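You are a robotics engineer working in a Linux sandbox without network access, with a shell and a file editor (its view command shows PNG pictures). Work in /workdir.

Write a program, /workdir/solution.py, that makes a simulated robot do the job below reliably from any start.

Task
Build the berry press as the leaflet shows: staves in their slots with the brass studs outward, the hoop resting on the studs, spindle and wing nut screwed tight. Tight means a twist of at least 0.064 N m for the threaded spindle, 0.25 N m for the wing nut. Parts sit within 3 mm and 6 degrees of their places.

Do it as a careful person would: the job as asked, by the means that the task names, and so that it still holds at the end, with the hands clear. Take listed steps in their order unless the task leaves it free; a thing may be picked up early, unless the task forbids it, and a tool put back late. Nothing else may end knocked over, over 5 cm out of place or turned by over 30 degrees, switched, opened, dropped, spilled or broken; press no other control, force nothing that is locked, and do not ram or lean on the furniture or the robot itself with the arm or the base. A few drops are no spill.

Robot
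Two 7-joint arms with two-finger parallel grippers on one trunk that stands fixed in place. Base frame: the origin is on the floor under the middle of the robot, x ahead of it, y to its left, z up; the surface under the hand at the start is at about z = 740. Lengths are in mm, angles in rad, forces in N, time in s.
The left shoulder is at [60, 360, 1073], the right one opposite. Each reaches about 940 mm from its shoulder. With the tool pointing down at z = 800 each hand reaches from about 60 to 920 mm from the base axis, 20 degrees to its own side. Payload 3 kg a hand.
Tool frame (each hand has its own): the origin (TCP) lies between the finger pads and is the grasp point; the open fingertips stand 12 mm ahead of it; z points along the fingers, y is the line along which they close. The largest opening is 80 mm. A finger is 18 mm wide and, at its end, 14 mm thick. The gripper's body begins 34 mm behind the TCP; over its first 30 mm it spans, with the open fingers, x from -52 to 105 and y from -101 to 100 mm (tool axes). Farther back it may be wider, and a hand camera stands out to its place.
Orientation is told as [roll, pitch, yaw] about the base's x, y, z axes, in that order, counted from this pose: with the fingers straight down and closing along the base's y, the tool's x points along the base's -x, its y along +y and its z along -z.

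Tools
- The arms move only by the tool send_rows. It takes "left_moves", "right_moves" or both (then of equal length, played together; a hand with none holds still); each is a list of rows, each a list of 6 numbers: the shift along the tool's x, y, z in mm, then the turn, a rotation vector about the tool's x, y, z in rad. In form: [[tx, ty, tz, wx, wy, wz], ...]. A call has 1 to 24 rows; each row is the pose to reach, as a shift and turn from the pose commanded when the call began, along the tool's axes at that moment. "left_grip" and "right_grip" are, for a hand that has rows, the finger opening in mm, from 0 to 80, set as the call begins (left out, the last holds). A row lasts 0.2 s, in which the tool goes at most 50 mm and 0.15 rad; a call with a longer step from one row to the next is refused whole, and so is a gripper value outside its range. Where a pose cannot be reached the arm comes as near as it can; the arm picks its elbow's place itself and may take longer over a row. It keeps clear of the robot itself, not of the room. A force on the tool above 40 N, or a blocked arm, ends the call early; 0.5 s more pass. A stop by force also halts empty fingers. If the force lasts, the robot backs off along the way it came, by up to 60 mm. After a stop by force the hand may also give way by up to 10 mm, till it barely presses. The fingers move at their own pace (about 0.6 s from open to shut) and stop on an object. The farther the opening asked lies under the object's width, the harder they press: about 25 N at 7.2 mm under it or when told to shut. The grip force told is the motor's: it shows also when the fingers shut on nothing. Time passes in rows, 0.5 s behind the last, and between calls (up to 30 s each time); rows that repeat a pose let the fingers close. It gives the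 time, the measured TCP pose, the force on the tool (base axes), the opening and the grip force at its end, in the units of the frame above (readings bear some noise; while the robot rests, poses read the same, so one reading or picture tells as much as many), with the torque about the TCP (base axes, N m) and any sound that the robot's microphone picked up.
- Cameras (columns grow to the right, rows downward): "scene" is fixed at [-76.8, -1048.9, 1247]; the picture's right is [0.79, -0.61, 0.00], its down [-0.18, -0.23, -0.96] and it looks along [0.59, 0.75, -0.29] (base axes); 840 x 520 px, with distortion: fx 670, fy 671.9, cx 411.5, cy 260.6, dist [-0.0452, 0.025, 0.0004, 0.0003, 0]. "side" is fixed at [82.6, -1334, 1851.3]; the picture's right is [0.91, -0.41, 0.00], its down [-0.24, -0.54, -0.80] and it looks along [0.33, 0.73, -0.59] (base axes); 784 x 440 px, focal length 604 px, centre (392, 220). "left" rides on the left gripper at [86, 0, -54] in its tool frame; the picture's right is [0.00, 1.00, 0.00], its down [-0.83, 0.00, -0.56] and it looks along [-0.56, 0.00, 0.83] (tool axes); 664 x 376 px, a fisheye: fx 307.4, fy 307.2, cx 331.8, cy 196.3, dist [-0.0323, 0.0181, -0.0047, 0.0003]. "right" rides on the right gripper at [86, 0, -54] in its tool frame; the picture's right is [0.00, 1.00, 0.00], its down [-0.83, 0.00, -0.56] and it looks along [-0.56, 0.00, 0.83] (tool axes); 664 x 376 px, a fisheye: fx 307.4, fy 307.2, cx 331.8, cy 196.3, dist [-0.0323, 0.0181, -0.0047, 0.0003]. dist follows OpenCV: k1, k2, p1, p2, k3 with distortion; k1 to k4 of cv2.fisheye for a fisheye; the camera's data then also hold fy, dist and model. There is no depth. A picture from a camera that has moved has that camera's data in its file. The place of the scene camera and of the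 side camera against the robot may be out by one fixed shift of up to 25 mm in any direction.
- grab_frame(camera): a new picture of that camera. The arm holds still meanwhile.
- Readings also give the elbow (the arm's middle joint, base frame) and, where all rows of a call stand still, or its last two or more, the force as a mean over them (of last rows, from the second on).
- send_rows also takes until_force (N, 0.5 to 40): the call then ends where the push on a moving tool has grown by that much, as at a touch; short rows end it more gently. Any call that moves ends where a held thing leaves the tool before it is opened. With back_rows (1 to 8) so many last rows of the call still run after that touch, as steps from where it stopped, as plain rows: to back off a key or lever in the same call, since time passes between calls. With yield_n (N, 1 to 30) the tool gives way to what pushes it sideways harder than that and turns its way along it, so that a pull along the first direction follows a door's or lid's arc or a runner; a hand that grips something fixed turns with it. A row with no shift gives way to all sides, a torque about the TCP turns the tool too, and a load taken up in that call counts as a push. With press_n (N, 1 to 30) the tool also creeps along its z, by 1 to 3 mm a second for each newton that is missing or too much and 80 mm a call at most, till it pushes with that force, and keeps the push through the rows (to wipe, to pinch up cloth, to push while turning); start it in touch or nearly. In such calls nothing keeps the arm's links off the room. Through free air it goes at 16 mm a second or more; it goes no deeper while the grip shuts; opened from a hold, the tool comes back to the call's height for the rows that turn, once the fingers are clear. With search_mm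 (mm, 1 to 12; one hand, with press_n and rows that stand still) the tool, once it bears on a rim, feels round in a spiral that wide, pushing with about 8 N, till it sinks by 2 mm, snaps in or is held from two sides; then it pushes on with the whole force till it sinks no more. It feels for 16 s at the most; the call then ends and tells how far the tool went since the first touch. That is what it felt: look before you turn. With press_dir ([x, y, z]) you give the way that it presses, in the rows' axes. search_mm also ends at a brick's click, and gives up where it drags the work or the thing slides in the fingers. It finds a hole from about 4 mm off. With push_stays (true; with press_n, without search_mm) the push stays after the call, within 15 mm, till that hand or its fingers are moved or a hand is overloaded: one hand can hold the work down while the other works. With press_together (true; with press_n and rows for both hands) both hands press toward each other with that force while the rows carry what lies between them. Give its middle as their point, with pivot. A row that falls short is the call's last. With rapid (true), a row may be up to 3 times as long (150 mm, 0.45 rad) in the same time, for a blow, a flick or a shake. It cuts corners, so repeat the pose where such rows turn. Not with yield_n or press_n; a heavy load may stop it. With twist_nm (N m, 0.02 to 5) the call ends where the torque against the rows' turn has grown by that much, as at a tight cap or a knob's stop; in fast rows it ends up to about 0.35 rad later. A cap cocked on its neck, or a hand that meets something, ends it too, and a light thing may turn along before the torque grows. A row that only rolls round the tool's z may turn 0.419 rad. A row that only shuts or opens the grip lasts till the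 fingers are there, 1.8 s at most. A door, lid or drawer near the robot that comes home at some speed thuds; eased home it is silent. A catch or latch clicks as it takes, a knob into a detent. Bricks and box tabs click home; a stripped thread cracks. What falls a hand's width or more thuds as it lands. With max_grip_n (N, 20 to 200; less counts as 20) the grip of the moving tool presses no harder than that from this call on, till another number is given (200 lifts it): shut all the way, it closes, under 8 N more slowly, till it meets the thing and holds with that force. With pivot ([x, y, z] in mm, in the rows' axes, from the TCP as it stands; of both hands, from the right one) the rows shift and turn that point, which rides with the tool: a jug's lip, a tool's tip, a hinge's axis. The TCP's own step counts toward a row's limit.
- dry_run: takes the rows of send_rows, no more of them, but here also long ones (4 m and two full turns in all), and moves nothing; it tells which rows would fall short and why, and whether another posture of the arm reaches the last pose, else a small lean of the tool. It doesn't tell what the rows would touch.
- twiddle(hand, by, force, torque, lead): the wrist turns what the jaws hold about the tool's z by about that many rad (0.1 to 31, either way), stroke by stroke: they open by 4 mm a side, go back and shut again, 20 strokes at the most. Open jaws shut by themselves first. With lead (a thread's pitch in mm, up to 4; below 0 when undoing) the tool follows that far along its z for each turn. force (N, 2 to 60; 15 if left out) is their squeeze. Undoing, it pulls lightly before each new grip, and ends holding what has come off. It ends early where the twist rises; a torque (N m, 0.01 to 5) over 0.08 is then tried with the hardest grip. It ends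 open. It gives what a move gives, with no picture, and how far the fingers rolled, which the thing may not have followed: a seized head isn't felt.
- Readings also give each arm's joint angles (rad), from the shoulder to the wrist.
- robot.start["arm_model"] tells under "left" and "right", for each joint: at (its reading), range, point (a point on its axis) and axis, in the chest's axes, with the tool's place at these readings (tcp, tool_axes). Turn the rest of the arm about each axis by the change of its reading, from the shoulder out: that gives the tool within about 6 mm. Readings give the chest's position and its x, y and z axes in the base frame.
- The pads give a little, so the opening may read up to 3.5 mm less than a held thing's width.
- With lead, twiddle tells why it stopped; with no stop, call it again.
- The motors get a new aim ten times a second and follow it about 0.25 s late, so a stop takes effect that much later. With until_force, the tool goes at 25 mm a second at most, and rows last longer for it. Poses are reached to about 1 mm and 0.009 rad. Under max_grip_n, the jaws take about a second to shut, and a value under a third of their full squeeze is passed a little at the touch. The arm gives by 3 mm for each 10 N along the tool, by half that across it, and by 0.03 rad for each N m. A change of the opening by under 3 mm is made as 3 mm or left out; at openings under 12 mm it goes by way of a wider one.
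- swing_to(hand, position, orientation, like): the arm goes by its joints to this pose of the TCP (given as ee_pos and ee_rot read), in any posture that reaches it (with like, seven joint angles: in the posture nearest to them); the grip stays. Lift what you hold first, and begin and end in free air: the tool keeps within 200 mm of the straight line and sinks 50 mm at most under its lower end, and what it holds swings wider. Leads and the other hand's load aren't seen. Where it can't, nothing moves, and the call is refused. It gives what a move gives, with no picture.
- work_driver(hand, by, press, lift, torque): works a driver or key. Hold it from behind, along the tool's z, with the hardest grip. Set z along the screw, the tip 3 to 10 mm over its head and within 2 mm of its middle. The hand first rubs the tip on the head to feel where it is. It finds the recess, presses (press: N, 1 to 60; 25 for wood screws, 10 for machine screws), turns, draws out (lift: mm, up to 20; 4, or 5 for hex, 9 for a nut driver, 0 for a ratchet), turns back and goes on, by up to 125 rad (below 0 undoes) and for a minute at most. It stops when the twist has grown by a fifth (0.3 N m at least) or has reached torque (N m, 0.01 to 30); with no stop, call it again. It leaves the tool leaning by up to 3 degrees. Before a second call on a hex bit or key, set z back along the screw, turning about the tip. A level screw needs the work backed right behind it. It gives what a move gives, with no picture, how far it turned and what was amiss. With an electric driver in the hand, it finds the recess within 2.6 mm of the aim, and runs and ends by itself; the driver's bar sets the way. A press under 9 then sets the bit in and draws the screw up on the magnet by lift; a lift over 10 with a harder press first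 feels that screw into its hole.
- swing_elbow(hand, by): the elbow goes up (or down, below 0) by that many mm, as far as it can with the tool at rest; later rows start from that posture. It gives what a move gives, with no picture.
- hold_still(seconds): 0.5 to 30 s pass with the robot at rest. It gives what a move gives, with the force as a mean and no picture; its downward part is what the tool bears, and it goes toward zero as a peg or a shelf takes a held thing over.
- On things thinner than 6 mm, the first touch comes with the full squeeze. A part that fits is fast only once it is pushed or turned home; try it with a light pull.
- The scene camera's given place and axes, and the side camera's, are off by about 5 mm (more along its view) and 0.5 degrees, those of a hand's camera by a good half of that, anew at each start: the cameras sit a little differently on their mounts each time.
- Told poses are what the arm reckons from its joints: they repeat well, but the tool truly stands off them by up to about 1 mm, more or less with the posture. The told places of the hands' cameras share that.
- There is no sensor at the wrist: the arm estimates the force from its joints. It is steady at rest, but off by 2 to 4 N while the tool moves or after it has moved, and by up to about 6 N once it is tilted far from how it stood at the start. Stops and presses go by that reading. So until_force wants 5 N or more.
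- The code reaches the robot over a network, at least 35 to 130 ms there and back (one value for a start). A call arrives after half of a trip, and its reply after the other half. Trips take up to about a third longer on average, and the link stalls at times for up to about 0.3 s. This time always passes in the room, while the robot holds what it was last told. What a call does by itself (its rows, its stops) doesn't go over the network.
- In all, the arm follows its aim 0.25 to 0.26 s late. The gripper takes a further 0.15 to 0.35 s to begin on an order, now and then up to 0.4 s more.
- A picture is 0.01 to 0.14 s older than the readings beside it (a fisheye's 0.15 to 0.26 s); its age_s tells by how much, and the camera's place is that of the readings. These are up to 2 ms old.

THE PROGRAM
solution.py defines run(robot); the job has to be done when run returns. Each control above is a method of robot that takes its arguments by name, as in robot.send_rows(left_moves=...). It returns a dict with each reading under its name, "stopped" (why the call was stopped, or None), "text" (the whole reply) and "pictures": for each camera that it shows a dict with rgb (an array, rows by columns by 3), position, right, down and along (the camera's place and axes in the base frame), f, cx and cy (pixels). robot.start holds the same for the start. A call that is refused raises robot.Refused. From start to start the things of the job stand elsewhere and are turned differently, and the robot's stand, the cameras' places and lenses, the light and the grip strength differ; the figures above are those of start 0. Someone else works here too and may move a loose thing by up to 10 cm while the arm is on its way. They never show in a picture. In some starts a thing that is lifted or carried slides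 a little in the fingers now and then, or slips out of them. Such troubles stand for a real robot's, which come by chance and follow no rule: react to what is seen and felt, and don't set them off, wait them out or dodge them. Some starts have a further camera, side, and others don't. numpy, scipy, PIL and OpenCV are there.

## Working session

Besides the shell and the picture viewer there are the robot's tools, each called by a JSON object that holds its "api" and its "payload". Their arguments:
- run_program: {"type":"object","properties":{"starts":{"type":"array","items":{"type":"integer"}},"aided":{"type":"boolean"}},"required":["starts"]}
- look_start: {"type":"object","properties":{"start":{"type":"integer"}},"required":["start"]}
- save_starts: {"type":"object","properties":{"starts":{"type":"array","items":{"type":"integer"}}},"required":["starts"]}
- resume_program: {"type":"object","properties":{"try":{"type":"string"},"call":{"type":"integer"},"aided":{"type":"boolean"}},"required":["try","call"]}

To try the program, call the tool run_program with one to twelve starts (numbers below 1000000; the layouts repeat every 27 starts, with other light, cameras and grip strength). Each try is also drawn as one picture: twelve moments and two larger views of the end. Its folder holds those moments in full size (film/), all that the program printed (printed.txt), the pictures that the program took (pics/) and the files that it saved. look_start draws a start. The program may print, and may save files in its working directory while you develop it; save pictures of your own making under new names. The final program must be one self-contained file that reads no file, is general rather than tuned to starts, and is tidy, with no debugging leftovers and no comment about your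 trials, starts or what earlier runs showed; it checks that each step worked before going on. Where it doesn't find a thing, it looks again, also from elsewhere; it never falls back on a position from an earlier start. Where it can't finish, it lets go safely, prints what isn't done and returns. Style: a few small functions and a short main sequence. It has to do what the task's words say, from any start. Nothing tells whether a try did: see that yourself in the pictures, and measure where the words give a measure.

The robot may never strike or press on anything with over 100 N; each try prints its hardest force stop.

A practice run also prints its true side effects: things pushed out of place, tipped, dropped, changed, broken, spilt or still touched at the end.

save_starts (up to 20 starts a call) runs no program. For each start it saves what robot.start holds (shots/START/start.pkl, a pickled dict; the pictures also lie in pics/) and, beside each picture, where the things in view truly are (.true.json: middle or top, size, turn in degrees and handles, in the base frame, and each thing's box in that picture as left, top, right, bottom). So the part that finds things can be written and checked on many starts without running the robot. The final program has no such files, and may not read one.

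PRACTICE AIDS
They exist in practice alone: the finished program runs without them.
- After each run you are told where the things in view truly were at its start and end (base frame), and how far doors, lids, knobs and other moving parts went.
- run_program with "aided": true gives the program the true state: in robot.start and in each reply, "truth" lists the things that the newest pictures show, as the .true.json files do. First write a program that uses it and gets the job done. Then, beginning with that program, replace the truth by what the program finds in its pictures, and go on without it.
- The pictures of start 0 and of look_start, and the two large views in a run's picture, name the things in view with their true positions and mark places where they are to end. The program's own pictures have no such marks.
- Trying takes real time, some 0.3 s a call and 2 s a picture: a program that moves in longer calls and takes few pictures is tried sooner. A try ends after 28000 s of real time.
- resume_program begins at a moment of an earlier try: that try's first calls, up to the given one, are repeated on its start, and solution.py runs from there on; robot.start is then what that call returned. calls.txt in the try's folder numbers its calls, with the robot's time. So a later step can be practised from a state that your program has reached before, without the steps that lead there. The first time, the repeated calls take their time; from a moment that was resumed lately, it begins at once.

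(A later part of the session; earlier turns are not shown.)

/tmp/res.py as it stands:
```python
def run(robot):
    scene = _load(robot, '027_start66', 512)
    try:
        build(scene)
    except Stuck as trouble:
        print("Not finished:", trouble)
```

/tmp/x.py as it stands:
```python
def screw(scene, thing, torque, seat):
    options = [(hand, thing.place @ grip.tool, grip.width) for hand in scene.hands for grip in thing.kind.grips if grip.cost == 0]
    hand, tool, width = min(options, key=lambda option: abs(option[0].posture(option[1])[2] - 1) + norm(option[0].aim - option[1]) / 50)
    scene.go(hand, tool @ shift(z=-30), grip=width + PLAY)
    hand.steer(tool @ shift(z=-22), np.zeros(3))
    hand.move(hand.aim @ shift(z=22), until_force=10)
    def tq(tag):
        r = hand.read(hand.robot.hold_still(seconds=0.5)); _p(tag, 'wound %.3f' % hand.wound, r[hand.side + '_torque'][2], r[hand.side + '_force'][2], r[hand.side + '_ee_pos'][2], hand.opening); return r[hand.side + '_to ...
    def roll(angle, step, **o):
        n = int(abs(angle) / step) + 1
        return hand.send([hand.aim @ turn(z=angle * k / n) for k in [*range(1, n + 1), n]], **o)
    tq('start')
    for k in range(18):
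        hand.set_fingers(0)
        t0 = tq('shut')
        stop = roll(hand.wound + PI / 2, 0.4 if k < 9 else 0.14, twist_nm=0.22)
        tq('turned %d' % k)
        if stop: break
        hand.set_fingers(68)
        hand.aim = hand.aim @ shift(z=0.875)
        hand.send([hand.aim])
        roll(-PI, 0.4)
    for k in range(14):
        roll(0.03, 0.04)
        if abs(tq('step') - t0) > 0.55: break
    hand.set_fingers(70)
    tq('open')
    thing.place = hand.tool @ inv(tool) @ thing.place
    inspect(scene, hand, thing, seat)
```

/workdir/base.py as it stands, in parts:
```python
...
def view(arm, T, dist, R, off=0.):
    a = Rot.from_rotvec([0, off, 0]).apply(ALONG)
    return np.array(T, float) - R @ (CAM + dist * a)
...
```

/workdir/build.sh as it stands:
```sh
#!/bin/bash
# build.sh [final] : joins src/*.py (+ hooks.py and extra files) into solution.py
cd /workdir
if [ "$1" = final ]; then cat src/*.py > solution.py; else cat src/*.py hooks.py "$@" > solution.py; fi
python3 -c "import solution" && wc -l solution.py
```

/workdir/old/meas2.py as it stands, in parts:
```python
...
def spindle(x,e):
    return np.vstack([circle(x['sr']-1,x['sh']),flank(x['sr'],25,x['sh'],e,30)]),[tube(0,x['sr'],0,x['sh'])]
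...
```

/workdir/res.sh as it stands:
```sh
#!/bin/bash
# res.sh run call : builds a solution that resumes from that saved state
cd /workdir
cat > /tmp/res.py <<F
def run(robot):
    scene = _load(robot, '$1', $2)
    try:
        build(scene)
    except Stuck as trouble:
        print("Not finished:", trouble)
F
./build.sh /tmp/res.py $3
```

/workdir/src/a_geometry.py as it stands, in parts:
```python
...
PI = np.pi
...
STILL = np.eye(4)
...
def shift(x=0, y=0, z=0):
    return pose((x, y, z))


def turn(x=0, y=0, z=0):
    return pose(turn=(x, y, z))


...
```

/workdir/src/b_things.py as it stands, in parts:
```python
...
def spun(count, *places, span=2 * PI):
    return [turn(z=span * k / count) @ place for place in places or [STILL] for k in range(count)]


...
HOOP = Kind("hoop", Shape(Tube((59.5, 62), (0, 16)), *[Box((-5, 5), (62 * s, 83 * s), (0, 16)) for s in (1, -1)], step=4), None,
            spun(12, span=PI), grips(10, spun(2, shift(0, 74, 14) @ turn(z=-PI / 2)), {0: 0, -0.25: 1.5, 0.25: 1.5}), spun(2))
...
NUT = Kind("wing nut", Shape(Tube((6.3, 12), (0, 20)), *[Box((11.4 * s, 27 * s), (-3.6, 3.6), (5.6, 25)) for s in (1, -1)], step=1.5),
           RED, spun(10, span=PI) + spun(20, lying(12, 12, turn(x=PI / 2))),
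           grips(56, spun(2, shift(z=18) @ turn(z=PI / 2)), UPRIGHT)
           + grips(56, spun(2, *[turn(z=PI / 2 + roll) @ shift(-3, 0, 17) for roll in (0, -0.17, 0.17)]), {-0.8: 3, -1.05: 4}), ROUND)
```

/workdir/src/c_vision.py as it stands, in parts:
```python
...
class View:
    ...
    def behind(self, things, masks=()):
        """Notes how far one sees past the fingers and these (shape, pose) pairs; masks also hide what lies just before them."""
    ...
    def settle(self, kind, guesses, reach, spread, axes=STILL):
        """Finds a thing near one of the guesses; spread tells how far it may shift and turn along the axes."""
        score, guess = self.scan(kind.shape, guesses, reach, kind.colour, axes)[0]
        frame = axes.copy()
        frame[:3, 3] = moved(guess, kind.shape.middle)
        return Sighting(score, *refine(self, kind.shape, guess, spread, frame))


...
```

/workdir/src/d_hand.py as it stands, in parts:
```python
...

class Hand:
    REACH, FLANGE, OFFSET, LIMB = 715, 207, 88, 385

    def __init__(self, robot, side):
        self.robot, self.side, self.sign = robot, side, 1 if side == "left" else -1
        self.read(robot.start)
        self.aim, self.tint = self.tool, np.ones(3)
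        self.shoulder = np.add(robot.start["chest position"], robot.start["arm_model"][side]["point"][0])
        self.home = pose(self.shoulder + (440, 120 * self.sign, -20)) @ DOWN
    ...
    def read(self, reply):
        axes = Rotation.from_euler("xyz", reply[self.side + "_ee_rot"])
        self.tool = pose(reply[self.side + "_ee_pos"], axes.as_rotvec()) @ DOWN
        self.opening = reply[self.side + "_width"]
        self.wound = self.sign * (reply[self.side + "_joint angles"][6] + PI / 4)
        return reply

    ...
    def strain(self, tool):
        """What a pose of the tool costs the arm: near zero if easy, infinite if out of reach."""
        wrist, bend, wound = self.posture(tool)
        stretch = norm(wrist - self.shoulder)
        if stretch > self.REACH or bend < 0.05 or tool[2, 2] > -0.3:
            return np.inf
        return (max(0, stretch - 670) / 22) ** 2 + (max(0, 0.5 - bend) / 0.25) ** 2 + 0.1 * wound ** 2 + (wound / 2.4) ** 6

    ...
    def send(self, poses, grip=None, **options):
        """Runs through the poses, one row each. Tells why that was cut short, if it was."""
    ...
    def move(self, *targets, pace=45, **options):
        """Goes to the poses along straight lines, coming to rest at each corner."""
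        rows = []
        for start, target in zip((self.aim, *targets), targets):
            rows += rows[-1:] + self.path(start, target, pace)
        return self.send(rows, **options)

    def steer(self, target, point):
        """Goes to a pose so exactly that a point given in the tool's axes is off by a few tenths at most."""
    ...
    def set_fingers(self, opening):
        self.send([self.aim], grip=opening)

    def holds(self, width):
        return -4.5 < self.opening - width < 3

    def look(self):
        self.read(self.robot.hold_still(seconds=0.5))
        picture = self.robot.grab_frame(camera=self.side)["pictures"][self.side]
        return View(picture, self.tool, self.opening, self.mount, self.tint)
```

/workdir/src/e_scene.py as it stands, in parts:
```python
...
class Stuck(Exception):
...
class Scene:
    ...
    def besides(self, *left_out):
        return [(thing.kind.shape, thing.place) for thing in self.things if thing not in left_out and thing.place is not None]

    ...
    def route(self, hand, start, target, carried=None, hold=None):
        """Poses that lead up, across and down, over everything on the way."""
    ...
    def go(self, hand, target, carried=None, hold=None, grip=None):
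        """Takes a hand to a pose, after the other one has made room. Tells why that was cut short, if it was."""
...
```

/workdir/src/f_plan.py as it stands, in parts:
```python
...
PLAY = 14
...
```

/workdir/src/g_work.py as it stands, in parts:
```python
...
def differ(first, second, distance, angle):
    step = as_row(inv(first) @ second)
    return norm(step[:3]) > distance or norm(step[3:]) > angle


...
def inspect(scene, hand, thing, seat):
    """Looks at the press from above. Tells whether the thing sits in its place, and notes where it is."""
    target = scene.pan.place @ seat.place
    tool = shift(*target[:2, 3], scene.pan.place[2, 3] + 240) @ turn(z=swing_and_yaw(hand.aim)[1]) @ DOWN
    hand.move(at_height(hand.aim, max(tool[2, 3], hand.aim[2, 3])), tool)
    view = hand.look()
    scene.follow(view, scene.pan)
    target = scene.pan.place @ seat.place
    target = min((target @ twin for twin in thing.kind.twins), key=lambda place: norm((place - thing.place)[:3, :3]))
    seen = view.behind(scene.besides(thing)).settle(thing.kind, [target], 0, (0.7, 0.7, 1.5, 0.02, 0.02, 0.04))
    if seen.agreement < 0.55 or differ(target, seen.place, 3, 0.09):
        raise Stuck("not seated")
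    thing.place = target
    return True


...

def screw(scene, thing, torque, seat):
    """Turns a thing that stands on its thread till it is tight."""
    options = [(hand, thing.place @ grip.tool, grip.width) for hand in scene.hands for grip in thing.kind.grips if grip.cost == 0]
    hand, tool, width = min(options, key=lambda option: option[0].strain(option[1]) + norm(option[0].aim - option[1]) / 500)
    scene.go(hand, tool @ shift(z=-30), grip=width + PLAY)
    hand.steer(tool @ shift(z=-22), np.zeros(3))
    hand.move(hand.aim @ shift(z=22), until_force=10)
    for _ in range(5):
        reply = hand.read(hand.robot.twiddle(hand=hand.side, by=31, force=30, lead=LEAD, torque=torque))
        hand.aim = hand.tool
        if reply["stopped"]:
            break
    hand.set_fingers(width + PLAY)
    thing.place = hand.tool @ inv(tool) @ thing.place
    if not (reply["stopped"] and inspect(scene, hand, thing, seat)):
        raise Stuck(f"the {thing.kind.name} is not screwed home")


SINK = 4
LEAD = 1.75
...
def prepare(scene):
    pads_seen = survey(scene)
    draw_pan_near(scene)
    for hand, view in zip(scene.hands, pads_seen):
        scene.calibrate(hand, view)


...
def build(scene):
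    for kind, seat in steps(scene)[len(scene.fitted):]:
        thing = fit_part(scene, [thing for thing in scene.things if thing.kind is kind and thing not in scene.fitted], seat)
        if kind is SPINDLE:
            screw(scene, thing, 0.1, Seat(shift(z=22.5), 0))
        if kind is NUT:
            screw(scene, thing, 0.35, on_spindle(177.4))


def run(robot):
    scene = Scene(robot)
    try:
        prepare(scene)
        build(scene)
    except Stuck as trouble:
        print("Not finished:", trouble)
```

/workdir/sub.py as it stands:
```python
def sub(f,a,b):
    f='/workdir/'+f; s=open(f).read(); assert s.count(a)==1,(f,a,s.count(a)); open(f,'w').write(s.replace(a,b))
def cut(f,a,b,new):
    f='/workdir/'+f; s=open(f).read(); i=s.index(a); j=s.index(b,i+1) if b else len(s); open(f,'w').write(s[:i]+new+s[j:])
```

{"api": "resume_program", "payload": {"try": "027_start66", "call": 513}}

```text
start 66: the program ran to its end; ended at 1153 s after 150 calls; force stops 0; side effects: none; picture: runs/030_start66/film.png
truly, at the start (base frame, mm): berry press pan middle [795.0, 39.0, 767.0], turned -85.0 degrees; oak stave middle [614.0, 419.0, 800.0], turned -90.0 degrees; oak stave middle [614.0, 367.0, 800.0], turned -90.0 degrees; oak stave middle [614.0, 315.0, 800.0], turned -90.0 degrees; oak stave middle [614.0, 263.0, 800.0], turned -90.0 degrees; oak stave middle [614.0, 211.0, 800.0], turned -90.0 degrees; oak stave middle [674.0, 419.0, 800.0], turned -90.0 degrees; oak stave middle [674.0, 367.0, 800.0], turned -90.0 degrees; oak stave middle [674.0, 315.0, 800.0], turned -90.0 degrees; oak stave middle [674.0, 263.0, 800.0], turned -90.0 degrees; oak stave middle [674.0, 211.0, 800.0], turned -90.0 degrees; steel hoop middle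 [800.0, 315.0, 758.0], turned -90.0 degrees; strainer disc middle [835.0, -130.0, 761.0], turned -90.0 degrees; return spring middle [750.0, -315.0, 778.0], turned -90.0 degrees; pressure plate middle [715.0, -132.0, 765.0], turned -90.0 degrees; dark spacer middle [798.0, -376.0, 753.0], turned 103.0 degrees
truly, at the end (base frame, mm): berry press pan middle [607.0, 48.0, 767.0], turned -80.0 degrees; oak stave middle [623.0, 419.0, 801.0], turned -90.0 degrees; oak stave middle [614.0, 367.0, 800.0], turned -89.0 degrees; oak stave middle [623.0, 315.0, 801.0], turned -90.0 degrees; oak stave middle [619.0, 263.0, 801.0], turned -90.0 degrees; oak stave middle [575.0, 24.0, 824.0], turned -62.0 degrees; oak stave middle [677.0, 43.0, 824.0], turned 82.0 degrees; oak stave middle [646.0, 100.0, 824.0], turned 154.0 degrees; oak stave middle [582.0, 88.0, 824.0], turned -134.0 degrees; oak stave middle [683.0, 263.0, 801.0], turned -90.0 degrees; oak stave middle [632.0, -4.0, 824.0], turned 10.0 degrees; steel hoop middle [801.0, 323.0, 758.0], turned -89.0 degrees; strainer disc middle [623.0, 51.0, 785.0], turned -102.0 degrees; return spring middle [623.0, 50.0, 824.0], turned -94.0 degrees; pressure plate middle [622.0, 51.0, 867.0], turned -36.0 degrees; dark spacer middle [622.0, 50.0, 906.0], turned 112.0 degrees
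.0 of 2.5
[530 940s]   steer miss [ 0.06 -0.14 -0.13] rot [0. 0. 0.]
[531 941s]   lowered True height 0.8
[535 944s]   INSPECT v103 True 0.92/0.70
[539 950s]   steer miss [0.28 0.07 0.1 ] rot [-0.1  0.1 -0. ]
[541 952s] start wound -0.181 0.14 0.3 946.3 70.1
[543 955s] shut wound -0.179 0.11 0.6 946.5 56.1
[545 958s] turned 0 wound -1.490 0.11 -1.2 946.2 56.1
[550 965s] shut wound 1.451 0.18 -0.7 946.2 56.1
[552 969s] turned 1 wound -1.378 0.1 -1.2 945.6 56.1
[557 976s] shut wound 1.568 0.22 -0.2 946.9 56.1
[559 979s] turned 2 wound -1.373 0.21 -0.9 946.1 56.1
[564 986s] shut wound 1.569 0.05 -1.4 946.1 56.1
[566 992s] turned 3 wound -1.368 0.17 -0.1 945.4 56.1
[571 1000s] shut wound 1.571 0.1 -0.9 946.6 56.1
[573 1005s] turned 4 wound -1.368 0.08 0.0 945.5 56.1
[578 1012s] shut wound 1.566 0.14 0.0 946.0 55.5
[580 1018s] turned 5 wound -1.361 0.14 -2.0 945.3 55.5
[585 1026s] shut wound 1.573 0.14 0.0 946.8 55.5
[587 1030s] turned 6 wound -1.361 0.04 -3.0 946.1 55.5
[592 1038s] shut wound 1.578 0.08 -0.9 946.6 55.5
[594 1043s] turned 7 wound -1.370 -0.05 0.1 945.9 55.5
[599 1051s] shut wound 1.566 0.12 0.4 945.8 55.5
[601 1055s] turned 8 wound -1.363 0.09 -3.2 945.1 55.5
[606 1063s] shut wound 1.575 0.05 -2.2 946.4 55.5
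[608 1074s] turned 9 wound -1.368 0.22 0.4 945.5 55.5
[613 1081s] shut wound 1.569 0.18 0.1 946.7 55.5
[615 1089s] turned 10 wound -1.366 0.06 0.4 945.8 55.5
[620 1096s] shut wound 1.571 0.08 -1.0 946.3 55.2
[622 1104s] turned 11 wound -1.364 0.07 1.3 945.7 55.2
[627 1111s] shut wound 1.569 0.12 -0.4 946.5 55.2
[628 1118s]   ! send r the torque grew by the amount asked [622.6, 50.4, 946.2] [-2.1, -1.1, -0.3] 55.2 
[629 1119s] turned 12 wound -0.600 0.08 -0.4 946.2 55.2
[631 1121s] step wound -0.619 0.44 -0.4 946.2 55.2
[633 1123s] step wound -0.645 0.46 -0.6 946.2 55.2
[635 1125s] step wound -0.677 0.4 -1.3 946.2 55.2
[637 1127s] step wound -0.701 0.53 -1.2 946.2 55.2
[639 1129s] step wound -0.734 0.32 -1.3 946.2 55.2
[641 1132s] step wound -0.762 0.3 -1.8 946.2 55.2
[643 1134s] step wound -0.785 0.3 -1.7 946.2 55.2
[645 1136s] step wound -0.816 0.33 -0.7 946.2 55.2
[647 1138s] step wound -0.843 0.41 -0.8 946.2 55.2
[649 1140s] step wound -0.869 0.39 -1.0 946.2 55.2
[651 1142s] step wound -0.898 0.46 -0.4 946.2 55.2
[653 1144s] step wound -0.928 0.5 -0.9 946.2 55.2
[655 1146s] step wound -0.953 0.46 -1.2 946.2 55.2
[657 1149s] step wound -0.982 0.44 -0.8 946.2 55.2
[659 1151s] open wound -0.991 0.13 -0.7 946.2 70.4
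Not finished: not seated
```

```bash
cd /workdir && python3 - <<'F'
s=open('/tmp/x.py').read()
i=s.index("    tq('start')")
s=s[:i]+'''    tq('start')
    def back():
        hand.set_fingers(68)
        hand.send([hand.aim @ shift(z=0.875)])
        roll(-PI, 0.4)
        hand.set_fingers(0)
    hand.set_fingers(0)
    for k in range(18):
        stop = roll(hand.wound + 1.3, 0.4 if k < 11 else 0.14, twist_nm=0.22)
        if k > 9: tq('turned %d' % k)
        if stop: break
        back()
    hand.look()
    for k in range(45):
        if hand.wound < -1.6: back(); tq('back')
        roll(0.08, 0.09)
        t = tq('step')
        if k % 9 == 8: hand.look()
        if t > 1.0: break
    hand.set_fingers(70)
    tq('open')
    thing.place = hand.tool @ inv(tool) @ thing.place
    inspect(scene, hand, thing, seat)
'''
open('/tmp/x.py','w').write(s)
F
./res.sh 027_start66 512 /tmp/x.py
```

```text
1122 solution.py
```

{"api": "resume_program", "payload": {"try": "027_start66", "call": 513}}

```text
start 66: the program ran to its end; ended at 1100 s after 158 calls; force stops 0; side effects: none; picture: runs/031_start66/film.png
truly, at the start (base frame, mm): berry press pan middle [795.0, 39.0, 767.0], turned -85.0 degrees; oak stave middle [614.0, 419.0, 800.0], turned -90.0 degrees; oak stave middle [614.0, 367.0, 800.0], turned -90.0 degrees; oak stave middle [614.0, 315.0, 800.0], turned -90.0 degrees; oak stave middle [614.0, 263.0, 800.0], turned -90.0 degrees; oak stave middle [614.0, 211.0, 800.0], turned -90.0 degrees; oak stave middle [674.0, 419.0, 800.0], turned -90.0 degrees; oak stave middle [674.0, 367.0, 800.0], turned -90.0 degrees; oak stave middle [674.0, 315.0, 800.0], turned -90.0 degrees; oak stave middle [674.0, 263.0, 800.0], turned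 -90.0 degrees; oak stave middle [674.0, 211.0, 800.0], turned -90.0 degrees; steel hoop middle [800.0, 315.0, 758.0], turned -90.0 degrees; strainer disc middle [835.0, -130.0, 761.0], turned -90.0 degrees; return spring middle [750.0, -315.0, 778.0], turned -90.0 degrees; pressure plate middle [715.0, -132.0, 765.0], turned -90.0 degrees; dark spacer middle [798.0, -376.0, 753.0], turned 103.0 degrees
truly, at the end (base frame, mm): berry press pan middle [607.0, 48.0, 767.0], turned -80.0 degrees; oak stave middle [623.0, 419.0, 801.0], turned -90.0 degrees; oak stave middle [614.0, 367.0, 800.0], turned -89.0 degrees; oak stave middle [623.0, 315.0, 801.0], turned -90.0 degrees; oak stave middle [619.0, 263.0, 801.0], turned -90.0 degrees; oak stave middle [575.0, 24.0, 824.0], turned -62.0 degrees; oak stave middle [677.0, 43.0, 824.0], turned 82.0 degrees; oak stave middle [646.0, 100.0, 824.0], turned 154.0 degrees; oak stave middle [582.0, 88.0, 824.0], turned -134.0 degrees; oak stave middle [683.0, 263.0, 801.0], turned -90.0 degrees; oak stave middle [632.0, -4.0, 824.0], turned 10.0 degrees; steel hoop middle [801.0, 323.0, 758.0], turned -89.0 degrees; strainer disc middle [623.0, 51.0, 785.0], turned -102.0 degrees; return spring middle [623.0, 50.0, 824.0], turned -94.0 degrees; pressure plate middle [622.0, 51.0, 867.0], turned -35.0 degrees; dark spacer middle [622.0, 50.0, 906.0], turned 112.0 degrees
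d -0.181 0.1 -0.1 946.2 70.1
[558 984s]   ! send r the torque grew by the amount asked [622.5, 50.5, 943.2] [-3.4, 0.4, 1.2] 56.1 
[562 988s] step wound -0.665 0.07 -0.7 943.2 56.1
[564 990s] step wound -0.743 0.11 -0.9 943.2 56.1
[566 992s] step wound -0.815 0.09 -0.8 943.1 56.1
[568 994s] step wound -0.893 0.08 0.0 943.1 56.1
[570 996s] step wound -0.967 0.03 0.9 943.1 56.1
[572 998s] step wound -1.038 0.09 -0.5 943.1 56.1
[574 1001s] step wound -1.118 0.22 0.1 943.1 56.1
[576 1003s] step wound -1.193 0.17 0.7 943.0 56.1
[578 1005s] step wound -1.263 0.09 0.9 943.0 56.1
[582 1008s] step wound -1.340 0.1 1.4 943.0 56.1
[584 1010s] step wound -1.419 0.13 1.4 943.0 56.1
[586 1012s] step wound -1.492 0.08 0.5 943.0 56.1
[588 1015s] step wound -1.563 0.16 -0.1 942.9 56.1
[590 1017s] step wound -1.637 0.13 0.2 942.9 56.1
[595 1024s] back wound 1.294 0.21 0.4 942.4 56.1
[597 1026s] step wound 1.222 0.23 -0.1 942.4 56.1
[599 1028s] step wound 1.144 0.2 1.0 942.4 56.1
[601 1030s] step wound 1.070 0.19 0.7 942.3 56.1
[603 1033s] step wound 0.999 0.13 1.1 942.3 56.1
[607 1036s] step wound 0.922 0.21 0.5 942.3 56.1
[609 1038s] step wound 0.852 0.1 -0.3 942.3 56.1
[611 1040s] step wound 0.775 0.17 -1.2 942.3 56.1
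[613 1042s] step wound 0.700 0.12 -0.7 942.3 56.1
[615 1045s] step wound 0.622 0.17 -0.1 942.2 56.1
[617 1047s] step wound 0.548 0.08 0.4 942.2 56.1
[619 1049s] step wound 0.477 0.18 -0.3 942.2 56.1
[621 1051s] step wound 0.398 0.11 0.3 942.2 56.1
[623 1053s] step wound 0.325 0.04 0.4 942.2 56.1
[627 1056s] step wound 0.253 0.14 0.0 942.1 56.1
[629 1059s] step wound 0.177 0.19 1.3 942.1 56.1
[631 1061s] step wound 0.107 0.14 0.8 942.1 56.1
[633 1063s] step wound 0.028 0.26 0.3 942.1 56.1
[635 1065s] step wound -0.043 0.18 0.0 942.1 56.1
[637 1067s] step wound -0.117 0.14 -0.5 942.0 56.1
[639 1069s] step wound -0.195 0.14 -1.7 942.0 56.1
[641 1072s] step wound -0.267 0.12 -1.0 942.0 56.1
[643 1074s] step wound -0.342 0.19 -0.4 942.0 56.1
[647 1077s] step wound -0.420 0.15 -0.5 942.0 56.1
[649 1079s] step wound -0.494 0.16 -0.1 942.0 56.1
[651 1081s] step wound -0.570 0.12 -0.9 941.9 56.1
[653 1083s] step wound -0.640 0.17 -0.9 941.9 56.1
[655 1086s] step wound -0.720 0.06 -0.5 941.9 56.1
[657 1088s] step wound -0.792 0.03 -0.3 941.9 56.1
[659 1090s] step wound -0.871 0.13 0.1 941.9 56.1
[661 1092s] step wound -0.946 0.18 -0.7 941.8 56.1
[663 1094s] step wound -1.019 0.1 0.3 941.8 56.1
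[667 1098s] open wound -1.019 0.03 0.0 942.2 70.1
Not finished: not seated
```

```bash
cd /workdir && grep -av "^truly" runs/031_start66/printed.txt | cut -c1-150 | tail -62 | head -30
```

```text
[513 915s] === wing nut (cpu 0 wall 2)
[513 915s] plan wing nut right cost 0.3 at [ 604. -249.  750.] lean 0.01>0.00 wound -0.9>-0.1
[517 920s]   follow v101 wing nut True 0.70/0.75 [ 603.8 -247.5  750.5] tilt 0 d [ 1.4 -0.4  0.5  0.1 -0.4  0.6]
[520 925s]   took, opening 56.1 off [1.1 0.  1.1 0.  0.1 0. ]
[524 930s]   hold v102 0.66/0.29/0.60 d [-0.2  0.4 -0.7] [-0.3 -0.5  0.2]
[524 930s]   lowest 0.0 of 2.5
[530 940s]   steer miss [-0.25  0.14 -0.1 ] rot [-0.1 -0.  -0. ]
[531 941s]   ! send r F touch [622.8, 51.2, 948.0] [-1.8, 0.2, 0.6] 56.1 
[531 941s]   lowered True height 1.2
[535 944s]   INSPECT v103 True 0.92/0.69
[539 950s]   steer miss [-0.03  0.23  0.49] rot [-0.3  0.3 -0.1]
[541 952s] start wound -0.181 0.1 -0.1 946.2 70.1
[558 984s]   ! send r the torque grew by the amount asked [622.5, 50.5, 943.2] [-3.4, 0.4, 1.2] 56.1 
[562 988s] step wound -0.665 0.07 -0.7 943.2 56.1
[564 990s] step wound -0.743 0.11 -0.9 943.2 56.1
[566 992s] step wound -0.815 0.09 -0.8 943.1 56.1
[568 994s] step wound -0.893 0.08 0.0 943.1 56.1
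[570 996s] step wound -0.967 0.03 0.9 943.1 56.1
[572 998s] step wound -1.038 0.09 -0.5 943.1 56.1
[574 1001s] step wound -1.118 0.22 0.1 943.1 56.1
[576 1003s] step wound -1.193 0.17 0.7 943.0 56.1
[578 1005s] step wound -1.263 0.09 0.9 943.0 56.1
[582 1008s] step wound -1.340 0.1 1.4 943.0 56.1
[584 1010s] step wound -1.419 0.13 1.4 943.0 56.1
[586 1012s] step wound -1.492 0.08 0.5 943.0 56.1
[588 1015s] step wound -1.563 0.16 -0.1 942.9 56.1
[590 1017s] step wound -1.637 0.13 0.2 942.9 56.1
[595 1024s] back wound 1.294 0.21 0.4 942.4 56.1
[597 1026s] step wound 1.222 0.23 -0.1 942.4 56.1
[599 1028s] step wound 1.144 0.2 1.0 942.4 56.1
```

```bash
cd /workdir && python3 - <<'F'
s=open('/tmp/x.py').read()
s=s.replace("stop = roll(hand.wound + 1.3, 0.4 if k < 11 else 0.14, twist_nm=0.22)","stop = roll(hand.wound + 1.3, 0.4 if k < 12 else 0.14, twist_nm=0.6 if k < 12 else 0.25)")
s=s.replace("roll(0.08, 0.09)","roll(0.1, 0.11)").replace("range(45)","range(36)")
open('/tmp/x.py','w').write(s)
F
./res.sh 027_start66 512 /tmp/x.py
```

```text
1122 solution.py
```

{"api": "resume_program", "payload": {"try": "027_start66", "call": 513}}

```text
start 66: the program ran to its end; ended at 1120 s after 144 calls; force stops 0; side effects: none; picture: runs/032_start66/film.png
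truly, at the start (base frame, mm): berry press pan middle [795.0, 39.0, 767.0], turned -85.0 degrees; oak stave middle [614.0, 419.0, 800.0], turned -90.0 degrees; oak stave middle [614.0, 367.0, 800.0], turned -90.0 degrees; oak stave middle [614.0, 315.0, 800.0], turned -90.0 degrees; oak stave middle [614.0, 263.0, 800.0], turned -90.0 degrees; oak stave middle [614.0, 211.0, 800.0], turned -90.0 degrees; oak stave middle [674.0, 419.0, 800.0], turned -90.0 degrees; oak stave middle [674.0, 367.0, 800.0], turned -90.0 degrees; oak stave middle [674.0, 315.0, 800.0], turned -90.0 degrees; oak stave middle [674.0, 263.0, 800.0], turned -90.0 degrees; oak stave middle [674.0, 211.0, 800.0], turned -90.0 degrees; steel hoop middle [800.0, 315.0, 758.0], turned -90.0 degrees; strainer disc middle [835.0, -130.0, 761.0], turned -90.0 degrees; return spring middle [750.0, -315.0, 778.0], turned -90.0 degrees; pressure plate middle [715.0, -132.0, 765.0], turned -90.0 degrees; dark spacer middle [798.0, -376.0, 753.0], turned 103.0 degrees
truly, at the end (base frame, mm): berry press pan middle [607.0, 48.0, 767.0], turned -82.0 degrees; oak stave middle [623.0, 419.0, 801.0], turned -90.0 degrees; oak stave middle [614.0, 367.0, 800.0], turned -89.0 degrees; oak stave middle [623.0, 315.0, 801.0], turned -90.0 degrees; oak stave middle [619.0, 263.0, 801.0], turned -90.0 degrees; oak stave middle [573.0, 26.0, 824.0], turned -64.0 degrees; oak stave middle [677.0, 41.0, 824.0], turned 80.0 degrees; oak stave middle [648.0, 99.0, 824.0], turned 152.0 degrees; oak stave middle [584.0, 90.0, 824.0], turned -136.0 degrees; oak stave middle [683.0, 263.0, 801.0], turned -90.0 degrees; oak stave middle [630.0, -4.0, 824.0], turned 8.0 degrees; steel hoop middle [801.0, 323.0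, 758.0], turned -89.0 degrees; strainer disc middle [623.0, 51.0, 785.0], turned -104.0 degrees; return spring middle [623.0, 50.0, 824.0], turned -97.0 degrees; pressure plate middle [622.0, 51.0, 867.0], turned -38.0 degrees; dark spacer middle [622.0, 51.0, 906.0], turned 109.0 degrees
[513 915s] === wing nut (cpu 0 wall 1)
[513 915s] plan wing nut right cost 0.3 at [ 604. -249.  750.] lean 0.01>0.00 wound -0.9>-0.1
[517 920s]   follow v101 wing nut True 0.72/0.73 [ 603.7 -247.7  750.7] tilt 0 d [ 1.2 -0.3  0.8  0.1 -0.4  0.1]
[520 925s]   took, opening 56.1 off [ 1.1  0.   1.1  0.  -0.1  0. ]
[524 931s]   hold v102 0.62/0.30/0.61 d [ 0.1  0.  -0.6] [ 0.3 -0.3  0. ]
[524 931s]   lowest 0.0 of 2.5
[527 936s]   steer miss [-0.07 -0.2   0.  ] rot [ 0.1  0.4 -0.4]
[528 937s]   ! send r F touch [622.6, 51.5, 948.1] [-1.1, -0.4, 0.3] 56.1 
[528 937s]   lowered True height 1.1
[532 940s]   INSPECT v103 True 0.89/0.70
[537 947s]   steer miss [-0.09  0.05 -0.19] rot [-0.1 -0.2  0.3]
[539 950s] start wound -0.193 0.21 0.6 946.7 70.1
[592 1043s] turned 10 wound -1.092 -0.05 0.2 936.9 56.1
[598 1053s] turned 11 wound -1.082 0.02 0.3 935.9 56.1
[603 1064s]   ! send r the torque grew by the amount asked [622.7, 50.5, 935.1] [-1.8, -0.1, 0.2] 56.1 
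[604 1066s] turned 12 wound -0.581 0.0 0.2 935.1 56.1
[608 1069s] step wound -0.665 0.39 -0.2 935.1 56.1
[610 1071s] step wound -0.757 0.35 0.1 935.1 56.1
[612 1073s] step wound -0.844 0.32 0.1 935.1 56.1
[614 1075s] step wound -0.942 0.36 0.8 935.0 56.1
[616 1077s] step wound -1.031 0.42 1.2 935.0 56.1
[618 1080s] step wound -1.127 0.54 1.7 935.0 56.1
[620 1082s] step wound -1.216 0.52 1.8 935.0 56.1
[622 1084s] step wound -1.310 0.5 1.0 935.0 56.1
[624 1086s] step wound -1.403 0.63 0.2 935.0 56.1
[628 1089s] step wound -1.494 0.64 0.0 935.0 56.1
[630 1092s] step wound -1.591 0.61 0.1 935.0 56.1
[632 1094s] step wound -1.682 0.59 -0.7 935.0 56.1
[637 1101s] back wound 1.229 0.14 -0.7 933.9 56.1
[639 1103s] step wound 1.158 0.6 -0.9 933.9 56.1
[641 1105s] step wound 1.067 0.71 0.2 933.9 56.1
[643 1108s] step wound 0.976 0.84 0.5 933.9 56.1
[645 1110s] step wound 0.882 1.0 0.0 933.9 56.1
[647 1112s] step wound 0.795 0.98 -0.1 933.9 56.1
[649 1114s] step wound 0.704 1.04 -0.3 933.9 56.1
[653 1117s] open wound 0.671 0.05 0.0 934.0 70.1
[656 1120s]   follow v107 pan True 0.94 [622.8  50.7 740.3] tilt 0 d [-0.1 -0.6 -0.2  0.   0.  -1.2]
Not finished: not seated
```

```bash
cd /workdir
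python3 - <<'F'
from sub import *
cut('src/g_work.py','def screw(scene','SINK = 4','''def straddle(scene, thing):
    """Puts open fingers round a thing that stands on its thread, with room for the wrist to turn it."""
    options = [(hand, thing.place @ grip.tool, grip) for hand in scene.hands for grip in thing.kind.grips if grip.cost == 0]
    hand, tool, grip = min(options, key=lambda option: option[0].strain(option[1]) + norm(option[0].aim - option[1]) / 100)
    scene.go(hand, tool @ shift(z=-30), grip=grip.width + PLAY)
    hand.steer(tool @ shift(z=-22), np.zeros(3))
    hand.move(hand.aim @ shift(z=22), until_force=10)
    return hand, grip


def twirl(hand, grip):
    """Screws in the round spindle. Tells whether it got tight."""
    for _ in range(4):
        stopped = hand.read(hand.robot.twiddle(hand=hand.side, by=31, force=30, lead=LEAD, torque=SPINDLE_TWIST))["stopped"]
        hand.aim = hand.tool
        if stopped:
            return "torque asked for" in stopped
    return False


def half_turns(hand, grip):
    """Screws down the wing nut by its wing tips, half a turn at a time. Tells whether it got tight."""
    for _ in range(18):
        hand.set_fingers(0)
        if not hand.holds(grip.width):
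            return False
        if stopped := hand.send(rolled(hand.aim, hand.wound + 1.4, 0.3), twist_nm=NUT_TWIST):
            return "torque" in stopped
        lower_down = hand.aim @ shift(z=LEAD / 2)
        hand.send([lower_down] * 4 + rolled(lower_down, -PI, 0.4), grip=grip.width + PLAY)
    return False


def screw(scene, thing, turning, seat):
    """Turns a thing that stands on its thread till it is tight and all the way down."""
    for _ in range(3):
        hand, grip = straddle(scene, thing)
        tight = turning(hand, grip)
        hand.set_fingers(grip.width + PLAY)
        thing.place = hand.tool @ inv(grip.tool)
        if inspect(scene, hand, thing, seat) and tight:
            return
    raise Stuck(f"the {thing.kind.name} is not screwed tight")


SPINDLE_TWIST, NUT_TWIST = 0.1, 0.45
''')
sub('src/g_work.py','screw(scene, thing, 0.1, Seat','screw(scene, thing, twirl, Seat')
sub('src/g_work.py','screw(scene, thing, 0.35, on','screw(scene, thing, half_turns, on')
sub('src/d_hand.py','class Hand:','''def rolled(tool, angle, step):
    """Poses that only roll the tool round its z, and then come to rest."""
    count = int(abs(angle) / step) + 1
    return [tool @ turn(z=angle * min(row / count, 1)) for row in range(1, count + 2)]


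class Hand:''')
sub('src/g_work.py','''    target = min((target @ twin for twin in thing.kind.twins), key=lambda place: norm((place - thing.place)[:3, :3]))
    seen = view.behind(scene.besides(thing)).settle(thing.kind, [target], 0, (0.7, 0.7, 1.5, 0.02, 0.02, 0.04))
    if seen.agreement < 0.55 or differ(target, seen.place, 3, 0.09):
        raise Stuck("not seated")
    thing.place = target
''','''    targets = [target @ twin for twin in (spun(48, span=PI) if thing.kind is NUT else thing.kind.twins[:1] if thing.kind is not HOOP else [STILL])]
    seen = view.behind(scene.besides(thing)).settle(thing.kind, targets, 0, (0.7, 0.7, 1.5, 0.02, 0.02, 0.04))
    target = min(targets, key=lambda place: norm(place - seen.place))
    if seen.agreement < 0.55 or differ(target, seen.place, 3, 0.09):
        raise Stuck("not seated")
    thing.place = target
''')
sub('src/g_work.py','''thing.kind.twins[:1] if thing.kind is not HOOP else [STILL])]''','''[STILL])]''')
cut('src/g_work.py','def run(robot)',None,'''def run(robot):
    scene = Scene(robot)
    try:
        prepare(scene)
        build(scene)
    except Stuck as trouble:
        print("Not finished:", trouble)
    for hand in scene.hands:
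        if scene.bench is not None:
            hand.move(*scene.route(hand, hand.aim, hand.home))


''')
F
sed -n '/^def inspect/,/^def fit_part/p' src/g_work.py; ./build.sh
```

```text
def inspect(scene, hand, thing, seat):
    """Looks at the press from above. Tells whether the thing sits in its place, and notes where it is."""
    target = scene.pan.place @ seat.place
    tool = shift(*target[:2, 3], scene.pan.place[2, 3] + 240) @ turn(z=swing_and_yaw(hand.aim)[1]) @ DOWN
    hand.move(at_height(hand.aim, max(tool[2, 3], hand.aim[2, 3])), tool)
    view = hand.look()
    scene.follow(view, scene.pan)
    target = scene.pan.place @ seat.place
    targets = [target @ twin for twin in (spun(48, span=PI) if thing.kind is NUT else [STILL])]
    seen = view.behind(scene.besides(thing)).settle(thing.kind, targets, 0, (0.7, 0.7, 1.5, 0.02, 0.02, 0.04))
    target = min(targets, key=lambda place: norm(place - seen.place))
    if seen.agreement < 0.55 or differ(target, seen.place, 3, 0.09):
        raise Stuck("not seated")
    thing.place = target
    return True


def fit_part(scene, things, seat):
1122 solution.py
```

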